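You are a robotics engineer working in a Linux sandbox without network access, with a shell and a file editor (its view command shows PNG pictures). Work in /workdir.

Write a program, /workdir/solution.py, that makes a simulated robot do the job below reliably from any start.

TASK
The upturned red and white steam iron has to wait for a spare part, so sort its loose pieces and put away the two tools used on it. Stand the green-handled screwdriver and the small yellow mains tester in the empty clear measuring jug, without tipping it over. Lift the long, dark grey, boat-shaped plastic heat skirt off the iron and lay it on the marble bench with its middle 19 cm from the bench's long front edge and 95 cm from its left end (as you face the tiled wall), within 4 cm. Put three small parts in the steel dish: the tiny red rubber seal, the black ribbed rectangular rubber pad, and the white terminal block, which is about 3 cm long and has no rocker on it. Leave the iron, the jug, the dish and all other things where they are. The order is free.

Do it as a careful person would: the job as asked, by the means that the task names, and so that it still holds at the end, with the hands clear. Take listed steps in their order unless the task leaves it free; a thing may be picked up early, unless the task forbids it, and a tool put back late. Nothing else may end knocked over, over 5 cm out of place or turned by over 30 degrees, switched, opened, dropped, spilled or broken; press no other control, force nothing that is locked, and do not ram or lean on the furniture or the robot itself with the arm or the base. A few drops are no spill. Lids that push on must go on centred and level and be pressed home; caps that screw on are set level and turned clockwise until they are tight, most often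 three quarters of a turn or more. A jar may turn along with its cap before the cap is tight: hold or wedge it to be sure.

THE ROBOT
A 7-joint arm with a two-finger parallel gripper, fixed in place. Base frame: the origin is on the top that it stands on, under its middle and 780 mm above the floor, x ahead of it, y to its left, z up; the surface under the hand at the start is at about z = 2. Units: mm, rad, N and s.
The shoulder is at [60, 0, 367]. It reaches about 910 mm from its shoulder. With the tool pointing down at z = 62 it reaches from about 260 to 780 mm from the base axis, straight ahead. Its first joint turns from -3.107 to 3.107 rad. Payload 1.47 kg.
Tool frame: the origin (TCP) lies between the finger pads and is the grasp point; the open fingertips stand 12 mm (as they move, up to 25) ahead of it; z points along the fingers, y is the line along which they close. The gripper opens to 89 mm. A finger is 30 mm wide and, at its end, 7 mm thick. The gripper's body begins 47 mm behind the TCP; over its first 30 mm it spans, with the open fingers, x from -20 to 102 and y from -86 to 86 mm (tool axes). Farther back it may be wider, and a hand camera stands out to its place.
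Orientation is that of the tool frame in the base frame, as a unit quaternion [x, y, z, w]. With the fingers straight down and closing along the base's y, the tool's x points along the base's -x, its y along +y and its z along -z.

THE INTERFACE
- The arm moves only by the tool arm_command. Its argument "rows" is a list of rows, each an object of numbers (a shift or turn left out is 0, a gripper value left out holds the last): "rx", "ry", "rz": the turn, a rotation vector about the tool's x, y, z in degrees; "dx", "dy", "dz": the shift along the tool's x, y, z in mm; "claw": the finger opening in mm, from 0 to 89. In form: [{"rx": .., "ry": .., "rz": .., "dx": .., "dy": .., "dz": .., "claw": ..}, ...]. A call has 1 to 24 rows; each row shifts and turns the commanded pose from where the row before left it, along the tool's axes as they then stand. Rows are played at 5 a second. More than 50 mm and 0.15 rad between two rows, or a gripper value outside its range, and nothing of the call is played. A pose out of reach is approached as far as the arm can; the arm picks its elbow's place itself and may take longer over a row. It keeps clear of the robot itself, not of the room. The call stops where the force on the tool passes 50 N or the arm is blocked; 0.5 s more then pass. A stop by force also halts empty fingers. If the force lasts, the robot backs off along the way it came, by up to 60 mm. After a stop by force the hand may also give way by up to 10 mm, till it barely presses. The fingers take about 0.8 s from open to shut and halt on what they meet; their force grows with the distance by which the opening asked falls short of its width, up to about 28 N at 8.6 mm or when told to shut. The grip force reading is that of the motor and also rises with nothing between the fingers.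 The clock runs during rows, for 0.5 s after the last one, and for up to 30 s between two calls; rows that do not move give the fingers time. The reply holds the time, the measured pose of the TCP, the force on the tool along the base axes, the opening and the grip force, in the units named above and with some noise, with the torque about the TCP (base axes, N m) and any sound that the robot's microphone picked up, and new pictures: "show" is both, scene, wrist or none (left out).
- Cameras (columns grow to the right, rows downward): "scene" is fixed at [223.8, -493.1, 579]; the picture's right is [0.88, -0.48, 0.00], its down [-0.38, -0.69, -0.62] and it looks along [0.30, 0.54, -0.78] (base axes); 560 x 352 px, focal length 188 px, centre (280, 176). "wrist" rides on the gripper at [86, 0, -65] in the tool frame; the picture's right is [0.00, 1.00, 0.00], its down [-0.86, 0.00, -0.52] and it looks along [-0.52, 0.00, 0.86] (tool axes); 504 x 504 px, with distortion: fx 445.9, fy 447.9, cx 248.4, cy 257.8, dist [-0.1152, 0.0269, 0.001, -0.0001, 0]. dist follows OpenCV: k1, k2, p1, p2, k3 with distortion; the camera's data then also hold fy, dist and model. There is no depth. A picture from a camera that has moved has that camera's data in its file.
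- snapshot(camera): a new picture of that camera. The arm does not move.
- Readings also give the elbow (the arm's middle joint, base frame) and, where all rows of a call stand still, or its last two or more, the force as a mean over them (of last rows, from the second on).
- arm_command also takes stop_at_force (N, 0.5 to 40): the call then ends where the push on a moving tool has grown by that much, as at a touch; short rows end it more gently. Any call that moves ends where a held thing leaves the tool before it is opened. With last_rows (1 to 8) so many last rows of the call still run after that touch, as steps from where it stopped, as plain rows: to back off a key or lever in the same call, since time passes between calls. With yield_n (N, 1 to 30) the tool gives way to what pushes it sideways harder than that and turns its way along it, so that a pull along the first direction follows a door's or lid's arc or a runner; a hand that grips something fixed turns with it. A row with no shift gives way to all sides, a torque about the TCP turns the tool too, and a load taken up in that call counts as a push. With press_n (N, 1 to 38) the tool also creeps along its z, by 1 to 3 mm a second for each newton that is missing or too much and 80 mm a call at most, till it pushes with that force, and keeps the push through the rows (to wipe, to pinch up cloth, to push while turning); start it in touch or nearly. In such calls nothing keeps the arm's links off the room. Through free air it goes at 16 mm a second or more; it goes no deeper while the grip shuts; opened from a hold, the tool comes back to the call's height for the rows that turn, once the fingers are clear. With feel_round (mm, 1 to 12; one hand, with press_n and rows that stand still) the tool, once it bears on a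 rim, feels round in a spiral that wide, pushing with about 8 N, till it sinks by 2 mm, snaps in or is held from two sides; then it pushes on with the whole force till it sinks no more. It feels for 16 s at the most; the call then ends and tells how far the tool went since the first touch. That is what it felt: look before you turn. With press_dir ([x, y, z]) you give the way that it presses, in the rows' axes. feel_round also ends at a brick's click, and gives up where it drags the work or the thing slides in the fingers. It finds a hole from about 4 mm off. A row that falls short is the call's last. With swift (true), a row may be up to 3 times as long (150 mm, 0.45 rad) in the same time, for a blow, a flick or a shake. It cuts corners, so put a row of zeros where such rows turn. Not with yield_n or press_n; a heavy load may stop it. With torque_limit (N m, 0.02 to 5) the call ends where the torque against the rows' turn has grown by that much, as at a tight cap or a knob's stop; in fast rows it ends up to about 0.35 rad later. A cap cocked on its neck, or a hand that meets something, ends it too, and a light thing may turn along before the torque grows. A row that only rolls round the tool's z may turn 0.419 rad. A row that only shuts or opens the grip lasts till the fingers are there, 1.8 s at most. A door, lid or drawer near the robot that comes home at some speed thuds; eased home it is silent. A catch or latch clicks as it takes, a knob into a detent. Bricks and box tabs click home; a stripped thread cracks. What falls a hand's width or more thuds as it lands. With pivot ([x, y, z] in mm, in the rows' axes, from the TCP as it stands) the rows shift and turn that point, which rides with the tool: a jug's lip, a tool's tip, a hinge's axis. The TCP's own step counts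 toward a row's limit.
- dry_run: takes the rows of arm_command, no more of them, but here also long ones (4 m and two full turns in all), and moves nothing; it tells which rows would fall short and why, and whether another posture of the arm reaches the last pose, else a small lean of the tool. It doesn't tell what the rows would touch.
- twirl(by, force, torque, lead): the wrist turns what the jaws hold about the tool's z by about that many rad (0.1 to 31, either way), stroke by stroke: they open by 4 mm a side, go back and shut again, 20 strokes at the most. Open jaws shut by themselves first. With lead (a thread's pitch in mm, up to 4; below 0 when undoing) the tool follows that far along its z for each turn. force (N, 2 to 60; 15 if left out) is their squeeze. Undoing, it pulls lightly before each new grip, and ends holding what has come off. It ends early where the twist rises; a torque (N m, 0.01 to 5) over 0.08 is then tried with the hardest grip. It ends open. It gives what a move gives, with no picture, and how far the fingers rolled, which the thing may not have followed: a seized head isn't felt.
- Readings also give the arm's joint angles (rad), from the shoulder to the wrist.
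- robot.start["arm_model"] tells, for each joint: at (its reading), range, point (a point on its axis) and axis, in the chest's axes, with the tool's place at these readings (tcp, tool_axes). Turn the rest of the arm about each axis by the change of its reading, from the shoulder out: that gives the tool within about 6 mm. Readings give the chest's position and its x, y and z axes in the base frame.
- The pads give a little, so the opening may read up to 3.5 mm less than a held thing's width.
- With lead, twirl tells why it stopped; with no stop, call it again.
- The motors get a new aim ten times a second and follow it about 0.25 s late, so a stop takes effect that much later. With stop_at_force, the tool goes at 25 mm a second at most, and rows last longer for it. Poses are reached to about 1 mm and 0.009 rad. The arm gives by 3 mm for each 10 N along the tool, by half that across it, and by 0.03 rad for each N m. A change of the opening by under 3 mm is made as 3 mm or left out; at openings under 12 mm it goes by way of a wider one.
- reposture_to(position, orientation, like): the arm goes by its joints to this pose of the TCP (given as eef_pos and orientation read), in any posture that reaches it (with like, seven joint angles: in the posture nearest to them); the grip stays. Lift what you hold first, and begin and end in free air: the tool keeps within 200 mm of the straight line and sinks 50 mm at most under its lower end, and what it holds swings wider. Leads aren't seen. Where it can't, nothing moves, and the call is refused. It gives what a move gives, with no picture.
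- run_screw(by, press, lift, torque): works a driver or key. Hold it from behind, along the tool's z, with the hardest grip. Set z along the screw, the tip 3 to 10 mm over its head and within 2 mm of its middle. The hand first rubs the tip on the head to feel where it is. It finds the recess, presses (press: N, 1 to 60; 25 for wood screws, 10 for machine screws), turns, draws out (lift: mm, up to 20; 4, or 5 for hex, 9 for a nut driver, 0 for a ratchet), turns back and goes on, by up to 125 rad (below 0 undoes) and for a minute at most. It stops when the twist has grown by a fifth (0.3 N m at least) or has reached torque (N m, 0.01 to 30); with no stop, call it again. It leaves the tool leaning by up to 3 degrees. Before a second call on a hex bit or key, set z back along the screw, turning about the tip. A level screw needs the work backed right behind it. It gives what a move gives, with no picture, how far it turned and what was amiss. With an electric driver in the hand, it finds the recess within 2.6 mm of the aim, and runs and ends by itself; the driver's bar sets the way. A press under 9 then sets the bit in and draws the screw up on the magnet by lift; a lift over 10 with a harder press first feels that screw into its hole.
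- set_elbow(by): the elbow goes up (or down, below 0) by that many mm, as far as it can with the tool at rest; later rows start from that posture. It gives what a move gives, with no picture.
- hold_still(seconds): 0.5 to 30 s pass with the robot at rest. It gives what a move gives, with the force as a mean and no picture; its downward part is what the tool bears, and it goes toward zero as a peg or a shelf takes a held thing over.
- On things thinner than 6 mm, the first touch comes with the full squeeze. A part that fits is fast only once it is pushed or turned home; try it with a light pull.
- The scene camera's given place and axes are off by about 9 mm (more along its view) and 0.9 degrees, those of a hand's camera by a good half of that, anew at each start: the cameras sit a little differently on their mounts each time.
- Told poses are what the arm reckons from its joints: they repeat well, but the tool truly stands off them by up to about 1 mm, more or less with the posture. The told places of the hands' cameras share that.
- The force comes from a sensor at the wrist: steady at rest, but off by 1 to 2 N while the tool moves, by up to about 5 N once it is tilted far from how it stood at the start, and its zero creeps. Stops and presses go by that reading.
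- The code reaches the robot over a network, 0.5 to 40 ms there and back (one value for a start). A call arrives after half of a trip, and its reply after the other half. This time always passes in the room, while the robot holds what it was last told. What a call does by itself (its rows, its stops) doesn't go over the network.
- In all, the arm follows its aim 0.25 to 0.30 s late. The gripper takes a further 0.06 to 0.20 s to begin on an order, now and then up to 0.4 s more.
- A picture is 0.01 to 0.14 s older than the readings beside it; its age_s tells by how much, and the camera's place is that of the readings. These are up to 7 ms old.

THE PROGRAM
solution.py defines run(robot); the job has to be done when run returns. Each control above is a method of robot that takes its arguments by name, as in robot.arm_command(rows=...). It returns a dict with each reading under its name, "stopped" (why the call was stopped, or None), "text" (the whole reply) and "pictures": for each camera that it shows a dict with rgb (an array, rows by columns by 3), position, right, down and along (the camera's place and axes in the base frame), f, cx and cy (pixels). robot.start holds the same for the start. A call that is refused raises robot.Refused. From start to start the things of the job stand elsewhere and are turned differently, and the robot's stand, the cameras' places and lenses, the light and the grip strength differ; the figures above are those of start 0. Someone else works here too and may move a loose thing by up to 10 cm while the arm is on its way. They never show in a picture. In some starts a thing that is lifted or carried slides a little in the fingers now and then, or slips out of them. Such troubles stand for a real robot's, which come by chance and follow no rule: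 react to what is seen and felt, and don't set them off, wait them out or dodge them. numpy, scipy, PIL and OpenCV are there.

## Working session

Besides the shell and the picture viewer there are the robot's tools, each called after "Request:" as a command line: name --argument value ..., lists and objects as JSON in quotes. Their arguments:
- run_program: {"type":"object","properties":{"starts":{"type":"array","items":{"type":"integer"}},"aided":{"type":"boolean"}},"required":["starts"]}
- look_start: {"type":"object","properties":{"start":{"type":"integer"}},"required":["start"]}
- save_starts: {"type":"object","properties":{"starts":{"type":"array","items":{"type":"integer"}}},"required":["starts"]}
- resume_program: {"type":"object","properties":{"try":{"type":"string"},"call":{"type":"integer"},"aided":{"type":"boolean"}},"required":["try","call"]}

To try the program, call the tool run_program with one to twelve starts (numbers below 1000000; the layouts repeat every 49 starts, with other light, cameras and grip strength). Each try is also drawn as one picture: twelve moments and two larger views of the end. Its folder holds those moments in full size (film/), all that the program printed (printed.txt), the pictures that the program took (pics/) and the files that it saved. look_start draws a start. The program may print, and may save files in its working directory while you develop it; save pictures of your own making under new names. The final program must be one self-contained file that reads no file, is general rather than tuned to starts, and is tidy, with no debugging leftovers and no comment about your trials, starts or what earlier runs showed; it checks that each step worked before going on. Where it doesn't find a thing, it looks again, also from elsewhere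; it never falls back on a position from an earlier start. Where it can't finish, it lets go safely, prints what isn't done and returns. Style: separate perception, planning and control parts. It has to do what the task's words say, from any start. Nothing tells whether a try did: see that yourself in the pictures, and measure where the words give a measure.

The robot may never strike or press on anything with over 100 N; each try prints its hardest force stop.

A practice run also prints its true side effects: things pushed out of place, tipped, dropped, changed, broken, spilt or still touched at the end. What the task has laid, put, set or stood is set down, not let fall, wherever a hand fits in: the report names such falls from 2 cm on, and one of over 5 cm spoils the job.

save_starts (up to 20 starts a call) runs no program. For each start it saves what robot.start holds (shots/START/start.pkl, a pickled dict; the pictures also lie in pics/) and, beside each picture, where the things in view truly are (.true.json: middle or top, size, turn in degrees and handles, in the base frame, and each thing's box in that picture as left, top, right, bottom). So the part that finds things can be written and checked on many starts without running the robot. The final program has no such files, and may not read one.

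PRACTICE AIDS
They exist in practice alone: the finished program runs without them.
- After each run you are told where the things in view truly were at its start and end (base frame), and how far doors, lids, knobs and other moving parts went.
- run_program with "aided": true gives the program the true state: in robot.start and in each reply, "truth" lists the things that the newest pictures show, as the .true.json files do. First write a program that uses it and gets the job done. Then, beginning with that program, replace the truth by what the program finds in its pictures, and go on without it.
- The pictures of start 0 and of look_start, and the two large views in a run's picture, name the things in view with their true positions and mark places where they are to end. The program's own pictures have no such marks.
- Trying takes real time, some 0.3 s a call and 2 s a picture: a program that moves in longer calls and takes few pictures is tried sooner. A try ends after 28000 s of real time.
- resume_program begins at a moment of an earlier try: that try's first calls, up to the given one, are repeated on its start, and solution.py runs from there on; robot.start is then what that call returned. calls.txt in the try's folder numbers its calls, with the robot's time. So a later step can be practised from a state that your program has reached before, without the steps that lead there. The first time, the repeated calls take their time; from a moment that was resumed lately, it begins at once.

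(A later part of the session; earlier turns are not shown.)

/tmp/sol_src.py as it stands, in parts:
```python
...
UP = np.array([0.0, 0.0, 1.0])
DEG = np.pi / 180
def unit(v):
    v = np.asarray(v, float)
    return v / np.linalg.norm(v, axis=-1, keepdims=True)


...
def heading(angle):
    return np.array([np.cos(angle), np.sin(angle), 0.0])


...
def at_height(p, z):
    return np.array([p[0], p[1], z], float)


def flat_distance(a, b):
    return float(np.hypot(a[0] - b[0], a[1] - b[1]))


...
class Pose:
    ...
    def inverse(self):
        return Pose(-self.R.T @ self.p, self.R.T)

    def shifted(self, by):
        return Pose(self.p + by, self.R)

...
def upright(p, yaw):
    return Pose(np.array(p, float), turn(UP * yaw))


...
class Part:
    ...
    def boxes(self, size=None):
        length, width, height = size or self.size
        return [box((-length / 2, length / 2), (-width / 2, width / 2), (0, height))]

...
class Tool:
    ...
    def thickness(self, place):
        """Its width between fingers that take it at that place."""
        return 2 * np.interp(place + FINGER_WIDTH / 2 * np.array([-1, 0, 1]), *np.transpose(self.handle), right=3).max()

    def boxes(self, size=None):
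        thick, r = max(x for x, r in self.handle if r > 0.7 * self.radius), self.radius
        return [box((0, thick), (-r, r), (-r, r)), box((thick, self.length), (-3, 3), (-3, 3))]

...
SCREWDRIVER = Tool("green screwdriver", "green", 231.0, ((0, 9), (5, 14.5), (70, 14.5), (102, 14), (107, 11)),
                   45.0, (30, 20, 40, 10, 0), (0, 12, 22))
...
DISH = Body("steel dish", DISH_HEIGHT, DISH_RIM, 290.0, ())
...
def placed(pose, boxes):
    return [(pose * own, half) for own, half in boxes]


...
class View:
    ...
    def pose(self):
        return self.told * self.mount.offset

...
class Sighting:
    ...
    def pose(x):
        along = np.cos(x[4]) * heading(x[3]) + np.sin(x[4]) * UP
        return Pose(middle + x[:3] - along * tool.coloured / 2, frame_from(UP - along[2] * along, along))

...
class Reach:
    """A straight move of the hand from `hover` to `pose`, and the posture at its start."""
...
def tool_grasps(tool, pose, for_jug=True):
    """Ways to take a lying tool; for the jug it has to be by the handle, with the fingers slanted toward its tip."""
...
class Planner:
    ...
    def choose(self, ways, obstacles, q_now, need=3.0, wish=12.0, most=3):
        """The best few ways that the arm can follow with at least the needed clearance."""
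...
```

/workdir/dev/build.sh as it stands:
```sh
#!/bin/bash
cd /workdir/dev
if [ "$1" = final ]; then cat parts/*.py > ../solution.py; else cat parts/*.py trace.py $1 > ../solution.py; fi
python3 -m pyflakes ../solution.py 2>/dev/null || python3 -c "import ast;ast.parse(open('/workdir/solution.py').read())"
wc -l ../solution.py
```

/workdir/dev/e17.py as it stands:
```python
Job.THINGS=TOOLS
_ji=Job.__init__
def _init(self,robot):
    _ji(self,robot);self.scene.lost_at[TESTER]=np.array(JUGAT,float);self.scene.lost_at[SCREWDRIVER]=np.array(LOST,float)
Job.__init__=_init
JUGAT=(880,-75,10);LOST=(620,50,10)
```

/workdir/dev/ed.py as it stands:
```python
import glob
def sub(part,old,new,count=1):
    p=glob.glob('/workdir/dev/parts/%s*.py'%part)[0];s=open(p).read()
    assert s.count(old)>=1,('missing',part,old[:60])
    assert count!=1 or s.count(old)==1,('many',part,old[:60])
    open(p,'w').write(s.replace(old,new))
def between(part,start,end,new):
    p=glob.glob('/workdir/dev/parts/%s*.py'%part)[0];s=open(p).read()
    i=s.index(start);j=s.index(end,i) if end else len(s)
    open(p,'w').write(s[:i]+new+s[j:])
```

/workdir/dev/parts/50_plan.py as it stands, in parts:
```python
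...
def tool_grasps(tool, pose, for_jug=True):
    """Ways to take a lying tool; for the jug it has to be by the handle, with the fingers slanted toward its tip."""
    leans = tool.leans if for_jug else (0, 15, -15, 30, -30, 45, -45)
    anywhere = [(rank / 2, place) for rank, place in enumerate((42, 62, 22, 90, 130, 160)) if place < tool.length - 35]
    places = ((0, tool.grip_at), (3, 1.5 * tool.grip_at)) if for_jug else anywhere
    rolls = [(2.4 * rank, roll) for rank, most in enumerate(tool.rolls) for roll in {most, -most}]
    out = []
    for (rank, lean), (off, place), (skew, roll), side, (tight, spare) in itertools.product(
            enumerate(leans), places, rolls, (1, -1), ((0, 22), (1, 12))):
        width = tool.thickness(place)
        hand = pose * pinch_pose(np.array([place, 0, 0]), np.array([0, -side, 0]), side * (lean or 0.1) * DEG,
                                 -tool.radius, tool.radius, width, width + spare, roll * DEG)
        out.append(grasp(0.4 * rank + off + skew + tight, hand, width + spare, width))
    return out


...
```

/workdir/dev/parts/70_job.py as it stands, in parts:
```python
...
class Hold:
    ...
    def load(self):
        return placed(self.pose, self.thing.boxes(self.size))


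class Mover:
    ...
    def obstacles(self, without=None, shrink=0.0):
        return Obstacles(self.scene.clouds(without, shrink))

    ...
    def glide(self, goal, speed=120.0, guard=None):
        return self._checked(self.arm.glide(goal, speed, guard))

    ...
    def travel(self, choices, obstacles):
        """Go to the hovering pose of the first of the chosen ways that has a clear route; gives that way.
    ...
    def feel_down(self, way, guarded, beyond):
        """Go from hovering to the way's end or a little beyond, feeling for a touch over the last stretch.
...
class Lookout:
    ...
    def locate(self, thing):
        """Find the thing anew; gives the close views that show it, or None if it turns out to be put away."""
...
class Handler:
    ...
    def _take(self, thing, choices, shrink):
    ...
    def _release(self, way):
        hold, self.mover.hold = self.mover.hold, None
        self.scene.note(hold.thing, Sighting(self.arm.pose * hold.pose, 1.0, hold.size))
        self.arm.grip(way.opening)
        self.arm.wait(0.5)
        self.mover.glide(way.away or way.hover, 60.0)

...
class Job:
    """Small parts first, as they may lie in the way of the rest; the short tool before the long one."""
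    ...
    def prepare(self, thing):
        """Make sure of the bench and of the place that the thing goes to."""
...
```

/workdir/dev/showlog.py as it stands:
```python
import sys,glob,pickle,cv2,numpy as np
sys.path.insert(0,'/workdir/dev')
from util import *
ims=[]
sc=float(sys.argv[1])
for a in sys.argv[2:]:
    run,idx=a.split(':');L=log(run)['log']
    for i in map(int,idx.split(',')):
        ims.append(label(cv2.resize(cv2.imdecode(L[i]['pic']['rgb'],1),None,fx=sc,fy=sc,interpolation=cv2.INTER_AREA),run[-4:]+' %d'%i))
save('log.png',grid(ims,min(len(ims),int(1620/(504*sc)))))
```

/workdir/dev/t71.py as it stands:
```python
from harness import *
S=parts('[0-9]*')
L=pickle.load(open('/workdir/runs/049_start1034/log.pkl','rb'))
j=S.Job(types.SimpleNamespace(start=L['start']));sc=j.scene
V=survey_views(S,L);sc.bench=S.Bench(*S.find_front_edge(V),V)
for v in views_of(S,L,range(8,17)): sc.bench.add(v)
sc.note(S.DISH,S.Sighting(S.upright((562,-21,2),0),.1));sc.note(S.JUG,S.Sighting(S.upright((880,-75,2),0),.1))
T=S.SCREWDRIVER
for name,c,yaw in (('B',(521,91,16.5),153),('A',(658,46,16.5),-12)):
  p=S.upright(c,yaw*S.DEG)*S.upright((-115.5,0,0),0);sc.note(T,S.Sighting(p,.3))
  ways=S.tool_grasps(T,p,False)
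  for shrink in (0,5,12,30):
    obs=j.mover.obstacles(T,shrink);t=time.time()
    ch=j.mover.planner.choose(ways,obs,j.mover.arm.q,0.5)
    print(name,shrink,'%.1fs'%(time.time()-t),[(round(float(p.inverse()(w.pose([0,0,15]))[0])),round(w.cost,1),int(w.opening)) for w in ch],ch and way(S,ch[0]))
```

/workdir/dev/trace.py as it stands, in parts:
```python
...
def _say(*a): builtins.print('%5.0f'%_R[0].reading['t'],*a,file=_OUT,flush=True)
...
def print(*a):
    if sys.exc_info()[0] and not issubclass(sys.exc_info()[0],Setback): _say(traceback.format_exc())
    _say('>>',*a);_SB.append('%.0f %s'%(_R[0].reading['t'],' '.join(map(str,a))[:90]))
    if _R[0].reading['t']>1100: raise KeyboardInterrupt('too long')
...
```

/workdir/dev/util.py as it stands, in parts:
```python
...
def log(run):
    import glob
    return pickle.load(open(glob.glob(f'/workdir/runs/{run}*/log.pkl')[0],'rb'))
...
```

Request:
resume_program --try "048_start1034" --call 222 --aided true

```text
start 1034: the program ran to its end; ended at 745 s after 323 calls; force stops 0; side effects: none; picture: runs/050_start1034/film.png
truly, at the start (base frame, mm): green screwdriver middle [443.0, 70.0, 17.0], turned 90.0 degrees; measuring jug middle [893.0, -75.0, 75.0], turned 0.0 degrees; yellow mains tester middle [725.0, -71.0, 9.0], turned 0.0 degrees; iron heat skirt middle [584.0, 332.0, 161.0], turned 147.0 degrees; bench front strip top [700.0, -243.0, 0.0], turned 0.0 degrees; steel parts dish middle [560.0, -20.0, 23.0], turned 0.0 degrees; black ribbed rubber pad middle [821.0, -298.0, 6.0], turned 143.0 degrees; terminal block middle [790.0, 71.0, 8.0], turned -26.0 degrees; large fibre router back antenna middle [420.0, 424.0, 90.0], turned to 17.7 degrees (shut 18.0, open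 95.0); round modem antenna middle [485.0, 554.0, 143.0], turned to 85.1 degrees (shut 85.0, open 95.0); skirt's neutral contact middle [649.0, 266.0, 153.0], slid to -0.0 (shut 0.0, open 2.0); large fibre router middle [254.0, 335.0, 51.0], turned 50.0 degrees; skirt screw middle [409.0, 352.0, 30.0], turned -105.0 degrees; skirt's live contact middle [670.0, 300.0, 153.0], slid to -0.0 (shut 0.0, open 2.0); iron plug middle [485.0, 386.0, 46.0], turned -124.0 degrees; bit case lid middle [450.0, 229.0, 39.0], turned to -0.0 degrees (shut 0.0, open 165.0)
truly, at the end (base frame, mm): green screwdriver middle [525.0, 91.0, 26.0], turned -123.0 degrees; measuring jug middle [893.0, -75.0, 75.0], turned 0.0 degrees; yellow mains tester middle [873.0, -68.0, 49.0], turned 100.0 degrees; iron heat skirt middle [584.0, 332.0, 161.0], turned 147.0 degrees; bench front strip top [700.0, -243.0, 0.0], turned 0.0 degrees; steel parts dish middle [559.0, -23.0, 23.0], turned -1.0 degrees; black ribbed rubber pad middle [584.0, -23.0, 22.0], turned 90.0 degrees; terminal block middle [542.0, 2.0, 22.0], turned 89.0 degrees; black rag middle [975.0, 126.0, 19.0], its own corners [[810.0, 112.0, 5.0], [1125.0, 36.0, 5.0], [1124.0, 156.0, 5.0], [832.0, 229.0, 29.0]], 56% lying open; iron soleplate middle [686.0, 163.0, 35.0], turned -122.0 degrees
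truly, parts that move: large fibre router back antenna turns from 18 (shut) to 95 (open) degrees: 17.7 at the start, 17.7 to 17.7 on the way, 17.7 at the end; round modem antenna turns from 85 (shut) to 95 (open) degrees: 85.1 at the start, 85.1 to 85.1 on the way, 85.1 at the end; skirt's neutral contact slides from 0 (shut) to 2 (open) mm: -0 at the start, -0 to -0 on the way, -0 at the end; skirt's live contact slides from 0 (shut) to 2 (open) mm: -0 at the start, -0 to -0 on the way, -0 at the end; bit case lid turns from 0 (shut) to 165 (open) degrees: -0 at the start, -0 to -0 on the way, -0 at the end; pliers handle turns from 0 (shut) to 32 (open) degrees: 0 at the start, 0 to 0 on the way, 0 at the end; brass terminal screw turns from 0 (shut) to 1080 (open) degrees: 360 at the start, 360 to 360 on the way, 360 at the end; steel terminal screw turns from 0 (shut) to 1080 (open) degrees: 0 at the start, 0 to 0 on the way, 0 at the end
368 the green screwdriver slipped from the fingers | 397 the green screwdriver slipped from the fingers | 427 the green screwdriver slipped from the fingers | 456 the green screwdriver slipped from the fingers | 492 the green screwdriver slipped from the fingers | 521 the fingers did not close on the green screwdriver, but to 0 mm | ...13 | 740 the green screwdriver was not found | 745 Not done: the green screwdriver is not seen in its place. cpu 80
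```

```bash
cd /workdir/dev; export OMP_NUM_THREADS=1; cut -c1-190 ../runs/050_start1034/trace.txt | sed -n 16,50p; python3 - <<'E'
import pickle
L=pickle.load(open('/workdir/runs/050_start1034/log.pkl','rb'))['log']
for i,e in enumerate(L[15:32],15):
    t=e['truth'].get('green screwdriver');print(i,e['t'],e['opening'],t and (t['centre'],t['yaw'],t['tilt']))
E
python3 showlog.py 0.8 050_start1034:17,18,19,20; grep -n "" ../runs/050_start1034/calls.txt | awk '$2>355 && $2<370' | cut -c1-100
```

```text
  347   space green (520 92 23) tilt 91 m0.57 ends (24 23) raised False true ([520.0, 93.0, 26.0], 86)
  347 sight green #16 x2: (520 90 16) 152° m0.34 ERR (0 -3) 
  347   grasps 0 (0, 4.0, 0.3) 
  347   grasps 0 (0, 0.5, 0.7) 
  347   grasps 0 (0, 0.5, 0.7) 
  347   grasps 0 (5, 0.5, 0.7) 
  347   grasps 0 (12, 0.5, 1.5) 
  347   grasps 0 (30, 0.5, inf) 
  359   follow #17: (520 90 16) 152° m0.34 ERR (0 -3) 
  364   down p(511 95 30) z(-23 12 -97) x(86 -45 -26) c4.8 q(9 30 -2 114 12 49 25) short 22.5 
  367   !! stop stopped in row 3: the held thing left the tool; the commanded pose is now the measured one (510 94 84) f [-0.1, -0.6, -0.2]
  368 >> the green screwdriver slipped from the fingers
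  377   space green (518 93 22) tilt 88 m0.74 ends (18 22) raised False true ([518.0, 94.0, 26.0], 86)
  377 sight green #19 x2: (519 92 16) 152° m0.34 ERR (1 -2) 
  377   grasps 0 (0, 4.0, 0.3) 
  377   grasps 0 (0, 0.5, 0.7) 
  377   grasps 0 (0, 0.5, 0.7) 
  377   grasps 0 (5, 0.5, 0.7) 
  377   grasps 0 (12, 0.5, 1.5) 
  377   grasps 0 (30, 0.5, inf) 
  388   follow #20: (519 92 16) 152° m0.34 ERR (1 -2) 
  394   down p(510 97 30) z(-23 12 -97) x(85 -45 -26) c5.0 q(9 30 -2 114 13 49 26) short 24.5 
  396   !! stop stopped in row 3: the held thing left the tool; the commanded pose is now the measured one (509 96 80) f [0.0, -0.3, -0.4]
  397 >> the green screwdriver slipped from the fingers
  407   space green (518 93 22) tilt 88 m0.70 ends (18 22) raised False true ([518.0, 94.0, 26.0], 86)
  407 sight green #22 x2: (519 92 16) 152° m0.31 ERR (1 -2) 
  407   grasps 0 (0, 4.0, 0.3) 
  407   grasps 0 (0, 0.5, 0.7) 
  407   grasps 0 (0, 0.5, 0.7) 
  407   grasps 0 (5, 0.5, 0.7) 
  407   grasps 0 (12, 0.5, 1.5) 
  407   grasps 0 (30, 0.5, inf) 
  418   follow #23: (519 92 16) 152° m0.31 ERR (1 -2) 
  423   down p(509 97 30) z(-23 12 -97) x(85 -45 -26) c5.2 q(9 30 -2 115 13 49 26) short 24.7 
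  426   !! stop stopped in row 3: the held thing left the tool; the commanded pose is now the measured one (509 96 82) f [0.0, -0.5, -0.2]
15 344.1 88.8 ([520.0, 93.0, 26.0], -131.0, 86)
16 347.1 88.8 ([520.0, 93.0, 26.0], -131.0, 86)
17 358.9 17.6 ([520.0, 93.0, 26.0], -131.0, 86)
18 374.3 88.8 ([518.0, 94.0, 26.0], -135.0, 86)
19 377.2 88.8 ([518.0, 94.0, 26.0], -135.0, 86)
20 388.5 28.4 ([518.0, 94.0, 26.0], -135.0, 86)
21 404.3 88.8 ([518.0, 94.0, 26.0], -132.0, 86)
22 407.1 88.8 ([518.0, 94.0, 26.0], -132.0, 86)
23 418.3 28.0 ([518.0, 94.0, 26.0], -132.0, 86)
24 433.3 88.8 ([516.0, 94.0, 26.0], -134.0, 86)
25 436.1 88.8 ([516.0, 94.0, 26.0], -134.0, 86)
26 446.1 18.4 ([516.0, 94.0, 26.0], -134.0, 86)
27 464.0 88.8 ([526.0, 90.0, 25.0], 151.0, 86)
28 466.1 88.8 ([526.0, 90.0, 25.0], 151.0, 86)
29 470.4 88.8 ([526.0, 90.0, 25.0], 151.0, 86)
30 473.9 88.8 ([526.0, 90.0, 25.0], 151.0, 86)
31 483.2 27.6 ([526.0, 90.0, 25.0], 151.0, 86)
268:268 356.1 s reposture_to
269:269 357.6 s reposture_to
270:270 358.9 s arm_command
271:271 358.9 s snapshot
272:272 359.9 s arm_command
273:273 363.1 s arm_command
274:274 364.1 s arm_command
275:275 365.4 s arm_command
276:276 366.7 s arm_command
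277:277 367.9 s hold_still
278:278 369.6 s reposture_to
```

View /workdir/view/log.png

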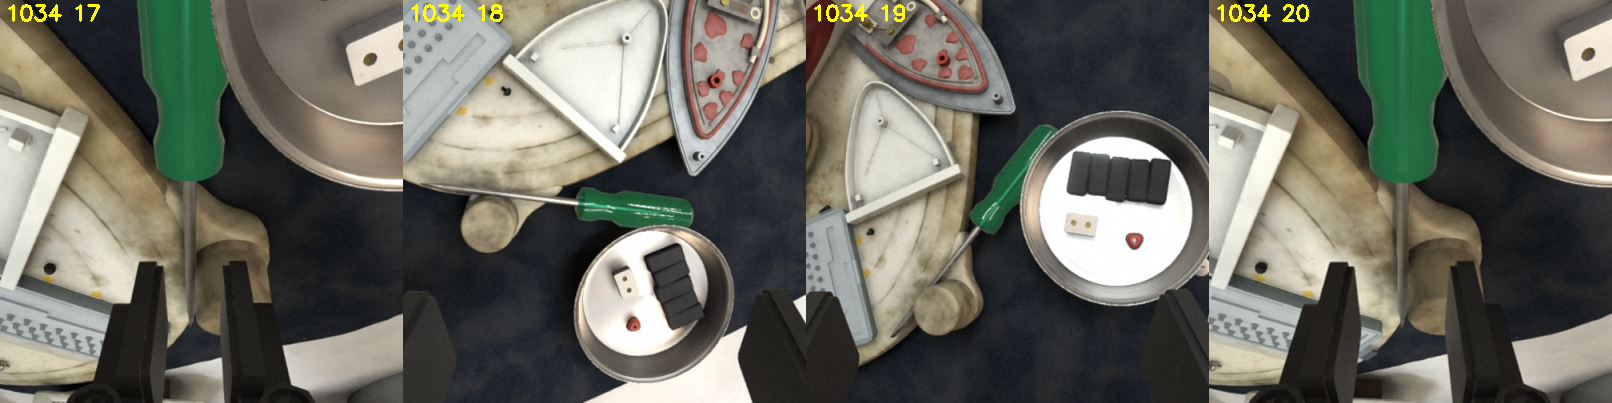

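```bash
cd /workdir/dev; export OMP_NUM_THREADS=1; python3 - <<'E'
from ed import *
sub('50','''        width = tool.thickness(place)
''','''        width = tool.thickness(place)
        if width < tool.radius and (lean or roll):      # a thin shaft holds only in a square grip
            continue
''')
E
python3 t71.py | cut -c1-200;  ./build.sh e17.py
```

```text
B 0 0.3s [] []
B 5 0.3s [] []
B 12 0.3s [] []
B 30 0.3s [(130, 5.2, 28), (130, 5.2, 28), (130, 5.5, 28)] p[508.  98.  27.] z[  -0.    0. -100.] x[ 89. -45.  -0.] c5.2 q[ 12.  21.  -0. 131.   0.  28.  39.]
A 0 0.4s [(130, 3.2, 28), (160, 3.3, 28), (130, 3.8, 18)] p[672.  43.  27.] z[   0.   -0. -100.] x[ 98. -21.   0.] c3.2 q[ 4. 44.  0. 91. -0. 45. 16.]
A 5 0.3s [(130, 2.8, 28), (160, 3.3, 28), (130, 3.7, 18)] p[672.  43.  27.] z[   0.   -0. -100.] x[ 98. -21.   0.] c2.8 q[ 4. 44.  0. 91. -0. 45. 16.]
A 12 0.3s [(130, 2.7, 28), (160, 3.3, 28), (130, 3.7, 18)] p[672.  43.  27.] z[   0.   -0. -100.] x[ 98. -21.   0.] c2.7 q[ 4. 44.  0. 91. -0. 45. 16.]
A 30 0.3s [(130, 2.7, 28), (160, 3.3, 28), (130, 3.7, 18)] p[672.  43.  27.] z[   0.   -0. -100.] x[ 98. -21.   0.] c2.7 q[ 4. 44.  0. 91. -0. 45. 16.]
2537 ../solution.py
```

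Request:
resume_program --try "048_start1034" --call 222 --aided true

```text
start 1034: the program ran to its end; ended at 713 s after 302 calls; force stops 0; side effects: none; picture: runs/051_start1034/film.png
truly, at the start (base frame, mm): green screwdriver middle [443.0, 70.0, 17.0], turned 90.0 degrees; measuring jug middle [893.0, -75.0, 75.0], turned 0.0 degrees; yellow mains tester middle [725.0, -71.0, 9.0], turned 0.0 degrees; iron heat skirt middle [584.0, 332.0, 161.0], turned 147.0 degrees; bench front strip top [700.0, -243.0, 0.0], turned 0.0 degrees; steel parts dish middle [560.0, -20.0, 23.0], turned 0.0 degrees; black ribbed rubber pad middle [821.0, -298.0, 6.0], turned 143.0 degrees; terminal block middle [790.0, 71.0, 8.0], turned -26.0 degrees; large fibre router back antenna middle [420.0, 424.0, 90.0], turned to 17.7 degrees (shut 18.0, open 95.0); round modem antenna middle [485.0, 554.0, 143.0], turned to 85.1 degrees (shut 85.0, open 95.0); skirt's neutral contact middle [649.0, 266.0, 153.0], slid to -0.0 (shut 0.0, open 2.0); large fibre router middle [254.0, 335.0, 51.0], turned 50.0 degrees; skirt screw middle [409.0, 352.0, 30.0], turned -105.0 degrees; skirt's live contact middle [670.0, 300.0, 153.0], slid to -0.0 (shut 0.0, open 2.0); iron plug middle [485.0, 386.0, 46.0], turned -124.0 degrees; bit case lid middle [450.0, 229.0, 39.0], turned to -0.0 degrees (shut 0.0, open 165.0)
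truly, at the end (base frame, mm): green screwdriver middle [896.0, -78.0, 106.0], turned -127.0 degrees; measuring jug middle [893.0, -75.0, 75.0], turned 0.0 degrees; yellow mains tester middle [873.0, -70.0, 48.0], turned 96.0 degrees; iron heat skirt middle [584.0, 332.0, 161.0], turned 147.0 degrees; bench front strip top [700.0, -243.0, 0.0], turned 0.0 degrees; steel parts dish middle [555.0, -19.0, 23.0], turned -7.0 degrees; black ribbed rubber pad middle [579.0, -25.0, 22.0], turned 84.0 degrees; terminal block middle [542.0, 8.0, 22.0], turned 83.0 degrees; black rag middle [975.0, 126.0, 19.0], its own corners [[810.0, 112.0, 5.0], [1125.0, 36.0, 5.0], [1124.0, 156.0, 5.0], [832.0, 229.0, 29.0]], 56% lying open; iron soleplate middle [686.0, 163.0, 35.0], turned -122.0 degrees
truly, parts that move: large fibre router back antenna turns from 18 (shut) to 95 (open) degrees: 17.7 at the start, 17.7 to 17.7 on the way, 17.7 at the end; round modem antenna turns from 85 (shut) to 95 (open) degrees: 85.1 at the start, 85.1 to 85.1 on the way, 85.1 at the end; skirt's neutral contact slides from 0 (shut) to 2 (open) mm: -0 at the start, -0 to -0 on the way, -0 at the end; skirt's live contact slides from 0 (shut) to 2 (open) mm: -0 at the start, -0 to -0 on the way, -0 at the end; bit case lid turns from 0 (shut) to 165 (open) degrees: -0 at the start, -0 to -0 on the way, -0 at the end; steel terminal screw turns from 0 (shut) to 1080 (open) degrees: 0 at the start, 0 to 0 on the way, 0 at the end; brass terminal screw turns from 0 (shut) to 1080 (open) degrees: 360 at the start, 360 to 360 on the way, 360 at the end; pliers handle turns from 0 (shut) to 32 (open) degrees: 0 at the start, 0 to 0 on the way, 0 at the end
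365 the green screwdriver slipped from the fingers | 391 the green screwdriver slipped from the fingers | 415 the green screwdriver slipped from the fingers | 438 the green screwdriver slipped from the fingers | 469 the fingers met something over the green screwdriver | 486 the green screwdriver is not seen where it was | ...12 | 654 the fingers met something over the green screwdriver | 713 All is put away. cpu 71
```

```bash
cd /workdir/dev; export OMP_NUM_THREADS=1; grep -v "grasps\|in jug\|leads\|follow\|measuring" ../runs/051_start1034/trace.txt | cut -c1-170 | sed -n 5,90p
```

```text
  347   space green (520 92 23) tilt 91 m0.55 ends (24 23) raised False true ([520.0, 93.0, 26.0], 86)
  347 sight green #18 x2: (520 90 16) 153° m0.31 ERR (0 -3) 
  361   down p(507 97 27) z(-0 0 -100) x(-89 45 0) c4.5 q(13 21 -0 131 0 28 -141) short 24.0 
  364   !! stop stopped in row 3: the held thing left the tool; the commanded pose is now the measured one (506 94 81) f [0.2, -0.9, -0.5]
  365 >> the green screwdriver slipped from the fingers
  371   space green (518 93 24) tilt 87 m0.76 ends (18 24) raised False true ([518.0, 94.0, 26.0], 86)
  371 sight green #21 x2: (518 92 16) 152° m0.32 ERR (0 -2) 
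  385   down p(505 99 27) z(-0 0 -100) x(-89 46 0) c5.7 q(13 21 -0 132 0 27 -140) short 24.1 
  390   !! stop the held thing left the tool; the commanded pose is now the measured one (537 61 85) f [0.7, -3.6, 0.6]
  391 >> the green screwdriver slipped from the fingers
  398   space green (535 85 25) tilt 87 m0.44 ends (19 25) raised False true ([534.0, 86.0, 25.0], 86)
  398 sight green #24 x2: (536 84 16) 152° m0.35 ERR (2 -2) 
  411   down p(523 91 27) z(-0 0 -100) x(-88 47 0) c4.5 q(12 23 -0 128 0 29 -141) short 24.0 
  414   !! stop stopped in row 3: the held thing left the tool; the commanded pose is now the measured one (523 91 81) f [0.4, -0.5, 0.1]
  415 >> the green screwdriver slipped from the fingers
  422   space green (534 86 24) tilt 87 m0.36 ends (18 23) raised False true ([533.0, 87.0, 25.0], 86)
  422 sight green #27 x2: (534 85 16) 153° m0.35 ERR (1 -2) 
  435   down p(521 92 27) z(-0 0 -100) x(-89 45 0) c4.5 q(12 23 -0 128 0 29 -142) short 23.8 
  437   !! stop stopped in row 3: the held thing left the tool; the commanded pose is now the measured one (520 91 76) f [0.3, -1.0, -0.1]
  438 >> the green screwdriver slipped from the fingers
  455   space green (532 84 24) tilt 87 m0.52 ends (19 24) raised False true ([532.0, 85.0, 25.0], 86)
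  455 sight green #32 x2: (533 82 16) 151° m0.34 ERR (1 -3) 
  467   down p(599 46 30) z(-30 17 -94) x(82 -46 -34) c6.2 q(0 48 -1 82 11 68 23) short 25.7 
  469 >> the fingers met something over the green screwdriver
  478   space green (532 84 25) tilt 87 m0.50 ends (19 24) raised False true ([532.0, 85.0, 25.0], 86)
  478 sight green #35 x2: (533 82 16) 151° m0.33 ERR (1 -3) 
  486 >> the green screwdriver is not seen where it was
  495   space green (532 84 24) tilt 87 m0.52 ends (19 24) raised False true ([532.0, 85.0, 25.0], 86)
  495 sight green #38 x2: (533 82 16) 151° m0.33 ERR (1 -3) 
  507   down p(597 46 34) z(-20 34 -92) x(-86 39 33) c15.5 q(-14 44 11 92 12 59 -166) short 28.4 
  508 >> the fingers met something over the green screwdriver
  515   space green (532 84 23) tilt 88 m0.50 ends (20 23) raised False true ([532.0, 85.0, 25.0], 86)
  515 sight green #41 x2: (534 83 16) 151° m0.36 ERR (2 -2) 
  535   down p(591 54 30) z(-10 -18 -98) x(87 -49 -0) c18.6 q(9 38 1 101 -13 50 48) short 1.9 
  543 >> the fingers did not close on the green screwdriver, but to 36 mm
  555   space green (534 86 24) tilt 87 m0.39 ends (19 24) raised False true ([533.0, 87.0, 26.0], 86)
  555 sight green #46 x2: (535 85 16) 151° m0.32 ERR (2 -2) 
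  567   down p(523 92 27) z(-0 0 -100) x(87 -48 -0) c4.3 q(11 23 -0 128 0 29 40) short 24.1 
  569   !! stop stopped in row 3: the held thing left the tool; the commanded pose is now the measured one (523 92 82) f [0.3, -0.8, -0.3]
  570 >> the green screwdriver slipped from the fingers
  578   space green (535 88 25) tilt 86 m0.34 ends (17 24) raised False true ([533.0, 89.0, 25.0], 86)
  578 sight green #49 x2: (535 87 16) 154° m0.30 ERR (2 -2) 
  590   down p(522 94 27) z(-0 0 -100) x(90 -44 -0) c4.3 q(11 23 -0 128 0 29 37) short 23.8 
  595   !! stop the held thing left the tool; the commanded pose is now the measured one (560 27 118) f [1.2, -3.6, -0.4]
  597 >> the green screwdriver slipped from the fingers
  605   space green (555 77 42) tilt 75 m0.33 ends (11 40) raised True true ([552.0, 78.0, 43.0], 76)
  605 sight green #52 x2: (555 77 42) 164° m0.33 ERR (3 -1) 
  615   down p(516 88 64) z(-26 7 -96) x(93 -27 -27) c3.0 q(8 28 -1 110 8 57 18) short -2.7 
  629   down p(656 -181 23) z(-1 0 -100) x(-97 -24 1) c1.1 q(-17 47 0 88 -0 45 150) short 1.7 
  639   space green (616 -191 12) tilt 90 m0.37 ends (12 12) raised False true ([616.0, -191.0, 15.0], 90)
  639 sight green #55 x2: (615 -191 14) 14° m0.36 ERR (-1 -0) 
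  653   down p(542 -210 28) z(33 8 -94) x(-91 -23 -34) c4.1 q(-26 25 2 130 51 15 92) short 29.4 
  654 >> the fingers met something over the green screwdriver
  664   space green (550 -177 14) tilt 88 m0.37 ends (11 14) raised False true ([551.0, -177.0, 15.0], 90)
  664 sight green #58 x2: (550 -177 14) 14° m0.36 ERR (-1 0) 
  679   down p(477 -196 28) z(33 8 -94) x(-91 -23 -34) c4.3 q(-27 18 2 141 64 14 78) short 0.8 
  680   slide #60 green 0 true 0
  682   holds w 29.2 [5s]
  700   down p(907 -95 191) z(71 -35 -61) x(47 -41 78) c2.7 q(-8 55 8 51 -48 31 62) short 7.5 
  713 >> All is put away.
  713 cpu 71 mount [ 0.5 -0.   1.9  0.7 -0.1  1.1]
```

```bash
cd /workdir/dev; cat > e19.py <<'E'
Job.THINGS=(SCREWDRIVER,)
_run=Job.run
def _r(self):
    m,h,sc=self.mover,self.handler,self.scene
    self.prepare(SCREWDRIVER);self.lookout.locate(SCREWDRIVER)
    ways=[w for w in tool_grasps(SCREWDRIVER,sc.places[SCREWDRIVER].pose,False) if w.width<10]
    ch=h.planner.choose(ways,m.obstacles(SCREWDRIVER),m.arm.q,0.7);_say('shaft choices',len(ch))
    h._take(SCREWDRIVER,ch,0);_say('w',m.arm.opening)
    D=sc.places[DISH].pose.p;held=m.hold.pose;out=[]
    for a in range(0,360,10):
        for s in (1,-1):
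            n=heading(a*DEG);g=upright(at_height(D+91*n,17),(a+90*s)*DEG)*upright((-45,0,0),0)
            hand=g*held.inverse();out.append(Reach(0,hand,hand.shifted(70*UP),20,6,placed(held,SCREWDRIVER.boxes()),hand.shifted(70*UP)))
            out[-1].cost=abs(flat_distance(hand.p,(60,0,0))-500)/100
    ob=m.obstacles();w=m.travel(h.planner.choose(out,ob,m.arm.q,0.5),ob)
    m.feel_down(w,45,1)
    m.glide(m.arm.pose.shifted(11*unit(at_height(D-(m.arm.pose*held)([45,0,0]),0))),20.)
    h._release(w)
    _run(self)
Job.run=_r
E
./build.sh e19.py
```

```text
2551 ../solution.py
```

Request:
run_program --starts '[1035,1036,1037]' --aided true

```text
start 1035: the program ran to its end; ended at 45 s after 40 calls; force stops 0; side effects: none; picture: runs/052_start1035/film.png
truly, at the start (base frame, mm): green screwdriver middle [443.0, 70.0, 17.0], turned 90.0 degrees; measuring jug middle [893.0, -75.0, 75.0], turned 0.0 degrees; yellow mains tester middle [725.0, -71.0, 9.0], turned 0.0 degrees; iron heat skirt middle [584.0, 332.0, 161.0], turned 147.0 degrees; bench front strip top [700.0, -243.0, 0.0], turned 0.0 degrees; red steam seal middle [773.0, -105.0, 6.0], turned -177.0 degrees; steel parts dish middle [473.0, -52.0, 23.0], turned -2.0 degrees; black ribbed rubber pad middle [761.0, -200.0, 6.0], turned -177.0 degrees; terminal block middle [755.0, 76.0, 8.0], turned -121.0 degrees; skirt's neutral contact middle [649.0, 266.0, 153.0], slid to -0.0 (shut 0.0, open 2.0); skirt's live contact middle [670.0, 300.0, 153.0], slid to -0.0 (shut 0.0, open 2.0); bit case lid middle [450.0, 229.0, 39.0], turned to -0.0 degrees (shut 0.0, open 165.0); size seven cross driver bit middle [461.0, 254.0, 33.0], turned 27.0 degrees; screwdriver bit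 case middle [442.0, 226.0, 30.0], turned 27.0 degrees; size two star driver bit middle [411.0, 216.0, 33.0], turned 27.0 degrees; small screw middle [504.0, 194.0, 29.0], turned -150.0 degrees
truly, at the end (base frame, mm): green screwdriver middle [443.0, 70.0, 17.0], turned 90.0 degrees; measuring jug middle [893.0, -75.0, 75.0], turned 0.0 degrees; yellow mains tester middle [725.0, -71.0, 9.0], turned 0.0 degrees; iron heat skirt middle [584.0, 332.0, 161.0], turned 147.0 degrees; bench front strip top [700.0, -243.0, 0.0], turned 0.0 degrees; steel parts dish middle [473.0, -52.0, 23.0], turned -2.0 degrees; black ribbed rubber pad middle [761.0, -200.0, 6.0], turned -177.0 degrees; terminal block middle [755.0, 76.0, 8.0], turned -121.0 degrees; size two star driver bit middle [411.0, 216.0, 33.0], turned 27.0 degrees; size one cross driver bit middle [400.0, 223.0, 33.0], turned 27.0 degrees; size three star driver bit middle [421.0, 221.0, 33.0], turned 27.0 degrees; small screw middle [504.0, 194.0, 29.0], turned -150.0 degrees; size one slotted driver bit middle [391.0, 230.0, 33.0], turned 27.0 degrees; bit case lid middle [450.0, 229.0, 39.0], turned to -0.0 degrees (shut 0.0, open 165.0); size five star driver bit middle [441.0, 232.0, 33.0], turned 27.0 degrees; screwdriver bit case middle [442.0, 226.0, 30.0], turned 27.0 degrees
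truly, parts that move: skirt's neutral contact slides from 0 (shut) to 2 (open) mm: -0 at the start, -0 to -0 on the way, -0 at the end; skirt's live contact slides from 0 (shut) to 2 (open) mm: -0 at the start, -0 to -0 on the way, -0 at the end; bit case lid turns from 0 (shut) to 165 (open) degrees: -0 at the start, -0 to -0 on the way, -0 at the end; round modem antenna turns from 85 (shut) to 95 (open) degrees: 85.1 at the start, 85.1 to 85.1 on the way, 85.1 at the end; large fibre router back antenna turns from 18 (shut) to 95 (open) degrees: 17.7 at the start, 17.7 to 17.7 on the way, 17.7 at the end; pliers handle turns from 0 (shut) to 32 (open) degrees: 0 at the start, 0 to 0 on the way, 0 at the end; steel terminal screw turns from 0 (shut) to 1080 (open) degrees: 0 at the start, 0 to 0 on the way, 0 at the end; large fibre router front antenna turns from 4 (shut) to 95 (open) degrees: 4.4 at the start, 4.4 to 4.4 on the way, 4.4 at the end
, shrink)
                ~~~~~~~~~~~~~~~^^^^^^^^^^^^^^^^^^^^^^^^
  File "solution.py", line 2220, in _come_down
    way = mover.travel(choices, mover.obstacles())
  File "solution.py", line 2002, in travel
    raise NoWay("there is no clear way to go")
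<run_path>.NoWay: there is no clear way to go
 cpu 7

start 1036: the program ran to its end; ended at 43 s after 37 calls; force stops 0; side effects: none; picture: runs/052_start1036/film.png
truly, at the start (base frame, mm): green screwdriver middle [443.0, 70.0, 17.0], turned 90.0 degrees; measuring jug middle [893.0, -75.0, 75.0], turned 0.0 degrees; yellow mains tester middle [725.0, -71.0, 9.0], turned 0.0 degrees; iron heat skirt middle [584.0, 332.0, 161.0], turned 147.0 degrees; bench front strip top [700.0, -243.0, 0.0], turned 0.0 degrees; red steam seal middle [780.0, -75.0, 6.0], turned -134.0 degrees; steel parts dish middle [560.0, -20.0, 23.0], turned 0.0 degrees; black ribbed rubber pad middle [668.0, -284.0, 6.0], turned -81.0 degrees; terminal block middle [756.0, 70.0, 8.0], turned 40.0 degrees
truly, at the end (base frame, mm): green screwdriver middle [443.0, 70.0, 17.0], turned 90.0 degrees; measuring jug middle [893.0, -75.0, 75.0], turned 0.0 degrees; yellow mains tester middle [725.0, -71.0, 9.0], turned 0.0 degrees; iron heat skirt middle [584.0, 332.0, 161.0], turned 147.0 degrees; bench front strip top [700.0, -243.0, 0.0], turned 0.0 degrees; steel parts dish middle [560.0, -20.0, 23.0], turned 0.0 degrees; black ribbed rubber pad middle [668.0, -284.0, 6.0], turned -81.0 degrees; size one star driver bit middle [401.0, 211.0, 33.0], turned 27.0 degrees; size three star driver bit middle [421.0, 221.0, 33.0], turned 27.0 degrees; small screw middle [504.0, 194.0, 29.0], turned -150.0 degrees; size two cross driver bit middle [410.0, 228.0, 33.0], turned 27.0 degrees; size one slotted driver bit middle [391.0, 230.0, 33.0], turned 27.0 degrees; size four star driver bit middle [431.0, 226.0, 33.0], turned 27.0 degrees; bit case lid middle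 [450.0, 229.0, 39.0], turned to -0.0 degrees (shut 0.0, open 165.0); size three cross driver bit middle [420.0, 233.0, 33.0], turned 27.0 degrees; size five star driver bit middle [441.0, 232.0, 33.0], turned 27.0 degrees
truly, parts that move: skirt's neutral contact slides from 0 (shut) to 2 (open) mm: -0 at the start, -0 to -0 on the way, -0 at the end; skirt's live contact slides from 0 (shut) to 2 (open) mm: -0 at the start, -0 to -0 on the way, -0 at the end; round modem antenna turns from 85 (shut) to 95 (open) degrees: 85.1 at the start, 85.1 to 85.1 on the way, 85.1 at the end; large fibre router back antenna turns from 18 (shut) to 95 (open) degrees: 17.7 at the start, 17.7 to 17.7 on the way, 17.7 at the end; bit case lid turns from 0 (shut) to 165 (open) degrees: -0 at the start, -0 to -0 on the way, -0 at the end; steel terminal screw turns from 0 (shut) to 1080 (open) degrees: 0 at the start, 0 to 0 on the way, 0 at the end; large fibre router front antenna turns from 4 (shut) to 95 (open) degrees: 4.4 at the start, 4.4 to 4.4 on the way, 4.4 at the end
, shrink)
                ~~~~~~~~~~~~~~~^^^^^^^^^^^^^^^^^^^^^^^^
  File "solution.py", line 2220, in _come_down
    way = mover.travel(choices, mover.obstacles())
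  File "solution.py", line 2002, in travel
    raise NoWay("there is no clear way to go")
<run_path>.NoWay: there is no clear way to go
 cpu 7

start 1037: the program ran to its end; ended at 62 s after 50 calls; force stops 0; side effects: none; picture: runs/052_start1037/film.png
truly, at the start (base frame, mm): green screwdriver middle [363.0, 89.0, 17.0], turned 45.0 degrees; measuring jug middle [579.0, -331.0, 75.0], turned -45.0 degrees; yellow mains tester middle [463.0, -209.0, 9.0], turned -45.0 degrees; iron heat skirt middle [648.0, 175.0, 161.0], turned 102.0 degrees; bench front strip top [323.0, -313.0, 0.0], turned -45.0 degrees; steel parts dish middle [329.0, -42.0, 23.0], turned 51.0 degrees; black ribbed rubber pad middle [204.0, -351.0, 6.0], turned -44.0 degrees; skirt's neutral contact middle [647.0, 83.0, 153.0], slid to -0.0 (shut 0.0, open 2.0); large fibre router back antenna middle [597.0, 356.0, 90.0], turned to 17.7 degrees (shut 18.0, open 95.0); skirt's live contact middle [686.0, 92.0, 153.0], slid to -0.0 (shut 0.0, open 2.0); bit case lid middle [480.0, 197.0, 39.0], turned to -0.0 degrees (shut 0.0, open 165.0); screwdriver bit case middle [472.0, 201.0, 30.0], turned -18.0 degrees; large fibre router middle [416.0, 411.0, 51.0], turned 5.0 degrees; skirt screw middle [538.0, 313.0, 30.0], turned -150.0 degrees; round modem antenna middle [735.0, 402.0, 143.0], turned to 85.1 degrees (shut 85.0, open 95.0); steam iron housing middle [684.0, 166.0, 87.0], turned 111.0 degrees
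truly, at the end (base frame, mm): green screwdriver middle [363.0, 89.0, 17.0], turned 45.0 degrees; measuring jug middle [579.0, -331.0, 75.0], turned -45.0 degrees; yellow mains tester middle [463.0, -209.0, 9.0], turned -45.0 degrees; iron heat skirt middle [648.0, 175.0, 161.0], turned 102.0 degrees; bench front strip top [323.0, -313.0, 0.0], turned -45.0 degrees; steel parts dish middle [329.0, -42.0, 23.0], turned 51.0 degrees; black ribbed rubber pad middle [204.0, -351.0, 6.0], turned -44.0 degrees; small screw middle [494.0, 135.0, 29.0], turned 165.0 degrees; iron heel cover middle [556.0, 70.0, 34.0], turned -67.0 degrees; bit case lid middle [480.0, 197.0, 39.0], turned to -0.0 degrees (shut 0.0, open 165.0); size one star driver bit middle [433.0, 219.0, 33.0], turned -18.0 degrees; size two star driver bit middle [443.0, 216.0, 33.0], turned -18.0 degrees; size three star driver bit middle [454.0, 212.0, 33.0], turned -18.0 degrees; size four star driver bit middle [465.0, 209.0, 33.0], turned -18.0 degrees; screwdriver bit case middle [472.0, 201.0, 30.0], turned -18.0 degrees; size five star driver bit middle [476.0, 205.0, 33.0], turned -18.0 degrees
truly, parts that move: skirt's neutral contact slides from 0 (shut) to 2 (open) mm: -0 at the start, -0 to -0 on the way, -0 at the end; large fibre router back antenna turns from 18 (shut) to 95 (open) degrees: 17.7 at the start, 17.7 to 17.7 on the way, 17.7 at the end; skirt's live contact slides from 0 (shut) to 2 (open) mm: -0 at the start, -0 to -0 on the way, -0 at the end; bit case lid turns from 0 (shut) to 165 (open) degrees: -0 at the start, -0 to -0 on the way, -0 at the end; round modem antenna turns from 85 (shut) to 95 (open) degrees: 85.1 at the start, 85.1 to 85.1 on the way, 85.1 at the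 end; steel terminal screw turns from 0 (shut) to 1080 (open) degrees: 0 at the start, 0 to 0 on the way, 0 at the end; top right small parts cabinet drawer slides from 0 (shut) to 125 (open) mm: 0 at the start, 0 to 0 on the way, 0 at the end; large fibre router power button slides from 0 (shut) to 2 (open) mm: -0 at the start, -0 to -0 on the way, -0 at the end
, shrink)
                ~~~~~~~~~~~~~~~^^^^^^^^^^^^^^^^^^^^^^^^
  File "solution.py", line 2220, in _come_down
    way = mover.travel(choices, mover.obstacles())
  File "solution.py", line 2002, in travel
    raise NoWay("there is no clear way to go")
<run_path>.NoWay: there is no clear way to go
 cpu 9
```

```bash
cd /workdir/dev; sed -i 's/self.prepare(SCREWDRIVER);self.lookout.locate(SCREWDRIVER)/self.prepare(SCREWDRIVER);self.lookout.locate(SCREWDRIVER);h._lay_aside(SCREWDRIVER,(0,));self.lookout.locate(SCREWDRIVER)/' e19.py; ./build.sh e19.py
```

```text
2551 ../solution.py
```

Request:
run_program --starts '[1036,1037]' --aided true

```text
start 1036: the program ran to its end; ended at 55 s after 50 calls; force stops 0; side effects: none; picture: runs/053_start1036/film.png
truly, at the start (base frame, mm): green screwdriver middle [443.0, 70.0, 17.0], turned 90.0 degrees; measuring jug middle [893.0, -75.0, 75.0], turned 0.0 degrees; yellow mains tester middle [725.0, -71.0, 9.0], turned 0.0 degrees; iron heat skirt middle [584.0, 332.0, 161.0], turned 147.0 degrees; bench front strip top [700.0, -243.0, 0.0], turned 0.0 degrees; red steam seal middle [780.0, -75.0, 6.0], turned -134.0 degrees; steel parts dish middle [560.0, -20.0, 23.0], turned 0.0 degrees; black ribbed rubber pad middle [668.0, -284.0, 6.0], turned -81.0 degrees; terminal block middle [756.0, 70.0, 8.0], turned 40.0 degrees
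truly, at the end (base frame, mm): green screwdriver middle [442.0, 70.0, 17.0], turned 91.0 degrees; measuring jug middle [893.0, -75.0, 75.0], turned 0.0 degrees; yellow mains tester middle [725.0, -71.0, 9.0], turned 0.0 degrees; iron heat skirt middle [584.0, 332.0, 161.0], turned 147.0 degrees; bench front strip top [700.0, -243.0, 0.0], turned 0.0 degrees; steel parts dish middle [560.0, -20.0, 23.0], turned 0.0 degrees; black ribbed rubber pad middle [668.0, -284.0, 6.0], turned -81.0 degrees; screwdriver bit case middle [442.0, 226.0, 30.0], turned 27.0 degrees; iron heel cover middle [593.0, 192.0, 34.0], turned -22.0 degrees; large fibre router front antenna middle [179.0, 264.0, 58.0], turned to 4.4 degrees (shut 4.0, open 95.0); large fibre router middle [254.0, 335.0, 51.0], turned 50.0 degrees; iron soleplate middle [685.0, 163.0, 35.0], turned -123.0 degrees; braided iron cord middle [594.0, 347.0, 45.0]; steam iron housing middle [616.0, 351.0, 87.0], turned 156.0 degrees
truly, parts that move: skirt's neutral contact slides from 0 (shut) to 2 (open) mm: -0 at the start, -0 to -0 on the way, -0 at the end; skirt's live contact slides from 0 (shut) to 2 (open) mm: -0 at the start, -0 to -0 on the way, -0 at the end; round modem antenna turns from 85 (shut) to 95 (open) degrees: 85.1 at the start, 85.1 to 85.1 on the way, 85.1 at the end; large fibre router back antenna turns from 18 (shut) to 95 (open) degrees: 17.7 at the start, 17.7 to 17.7 on the way, 17.7 at the end; bit case lid turns from 0 (shut) to 165 (open) degrees: -0 at the start, -0 to -0 on the way, -0 at the end; steel terminal screw turns from 0 (shut) to 1080 (open) degrees: 0 at the start, 0 to 0 on the way, 0 at the end; large fibre router front antenna turns from 4 (shut) to 95 (open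) degrees: 4.4 at the start, 4.4 to 4.4 on the way, 4.4 at the end
 return self._checked(self.arm.glide(goal, speed, guard))
           ~~~~~~~~~~~~~^^^^^^^^^^^^^^^^^^^^^^^^^^^^^^^^^^^^
  File "solution.py", line 1960, in _checked
    raise Setback(f"the {hold.thing.name} slipped from the fingers")
<run_path>.Setback: the green screwdriver slipped from the fingers
 cpu 8

start 1037: the program ran to its end; ended at 238 s after 168 calls; force stops 0; side effects: none; picture: runs/053_start1037/film.png
truly, at the start (base frame, mm): green screwdriver middle [363.0, 89.0, 17.0], turned 45.0 degrees; measuring jug middle [579.0, -331.0, 75.0], turned -45.0 degrees; yellow mains tester middle [463.0, -209.0, 9.0], turned -45.0 degrees; iron heat skirt middle [648.0, 175.0, 161.0], turned 102.0 degrees; bench front strip top [323.0, -313.0, 0.0], turned -45.0 degrees; steel parts dish middle [329.0, -42.0, 23.0], turned 51.0 degrees; black ribbed rubber pad middle [204.0, -351.0, 6.0], turned -44.0 degrees; skirt's neutral contact middle [647.0, 83.0, 153.0], slid to -0.0 (shut 0.0, open 2.0); large fibre router back antenna middle [597.0, 356.0, 90.0], turned to 17.7 degrees (shut 18.0, open 95.0); skirt's live contact middle [686.0, 92.0, 153.0], slid to -0.0 (shut 0.0, open 2.0); bit case lid middle [480.0, 197.0, 39.0], turned to -0.0 degrees (shut 0.0, open 165.0); screwdriver bit case middle [472.0, 201.0, 30.0], turned -18.0 degrees; large fibre router middle [416.0, 411.0, 51.0], turned 5.0 degrees; skirt screw middle [538.0, 313.0, 30.0], turned -150.0 degrees; round modem antenna middle [735.0, 402.0, 143.0], turned to 85.1 degrees (shut 85.0, open 95.0); steam iron housing middle [684.0, 166.0, 87.0], turned 111.0 degrees
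truly, at the end (base frame, mm): green screwdriver middle [580.0, -314.0, 105.0], turned -57.0 degrees; measuring jug middle [579.0, -331.0, 75.0], turned -45.0 degrees; yellow mains tester middle [463.0, -209.0, 9.0], turned -45.0 degrees; iron heat skirt middle [648.0, 175.0, 161.0], turned 103.0 degrees; bench front strip top [323.0, -313.0, 0.0], turned -45.0 degrees; red steam seal middle [602.0, -102.0, 6.0], turned 162.0 degrees; steel parts dish middle [324.0, -36.0, 23.0], turned 46.0 degrees; black ribbed rubber pad middle [204.0, -351.0, 6.0], turned -44.0 degrees; terminal block middle [576.0, -132.0, 8.0], turned -16.0 degrees; black rag middle [778.0, -247.0, 19.0], its own corners [[652.0, -140.0, 5.0], [821.0, -417.0, 5.0], [905.0, -331.0, 5.0], [750.0, -73.0, 29.0]], 56% lying open; iron soleplate middle [606.0, -19.0, 35.0], turned -165.0 degrees; small screw middle [780.0, -106.0, 29.0], turned -95.0 degrees
truly, parts that move: skirt's neutral contact slides from 0 (shut) to 2 (open) mm: -0 at the start, -0 to -0 on the way, -0 at the end; large fibre router back antenna turns from 18 (shut) to 95 (open) degrees: 17.7 at the start, 17.7 to 17.7 on the way, 17.7 at the end; skirt's live contact slides from 0 (shut) to 2 (open) mm: -0 at the start, -0 to -0 on the way, -0 at the end; bit case lid turns from 0 (shut) to 165 (open) degrees: -0 at the start, -0 to -0 on the way, -0 at the end; round modem antenna turns from 85 (shut) to 95 (open) degrees: 85.1 at the start, 85.1 to 85.1 on the way, 85.1 at the end; steel terminal screw turns from 0 (shut) to 1080 (open) degrees: 0 at the start, 0 to 0 on the way, 0 at the end; top right small parts cabinet drawer slides from 0 (shut) to 125 (open) mm: 0 at the start, 0 to 0 on the way, 0 at the end;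 large fibre router power button slides from 0 (shut) to 2 (open) mm: -0 at the start, -0 to -0 on the way, -0 at the end
238 All is put away. cpu 34
```

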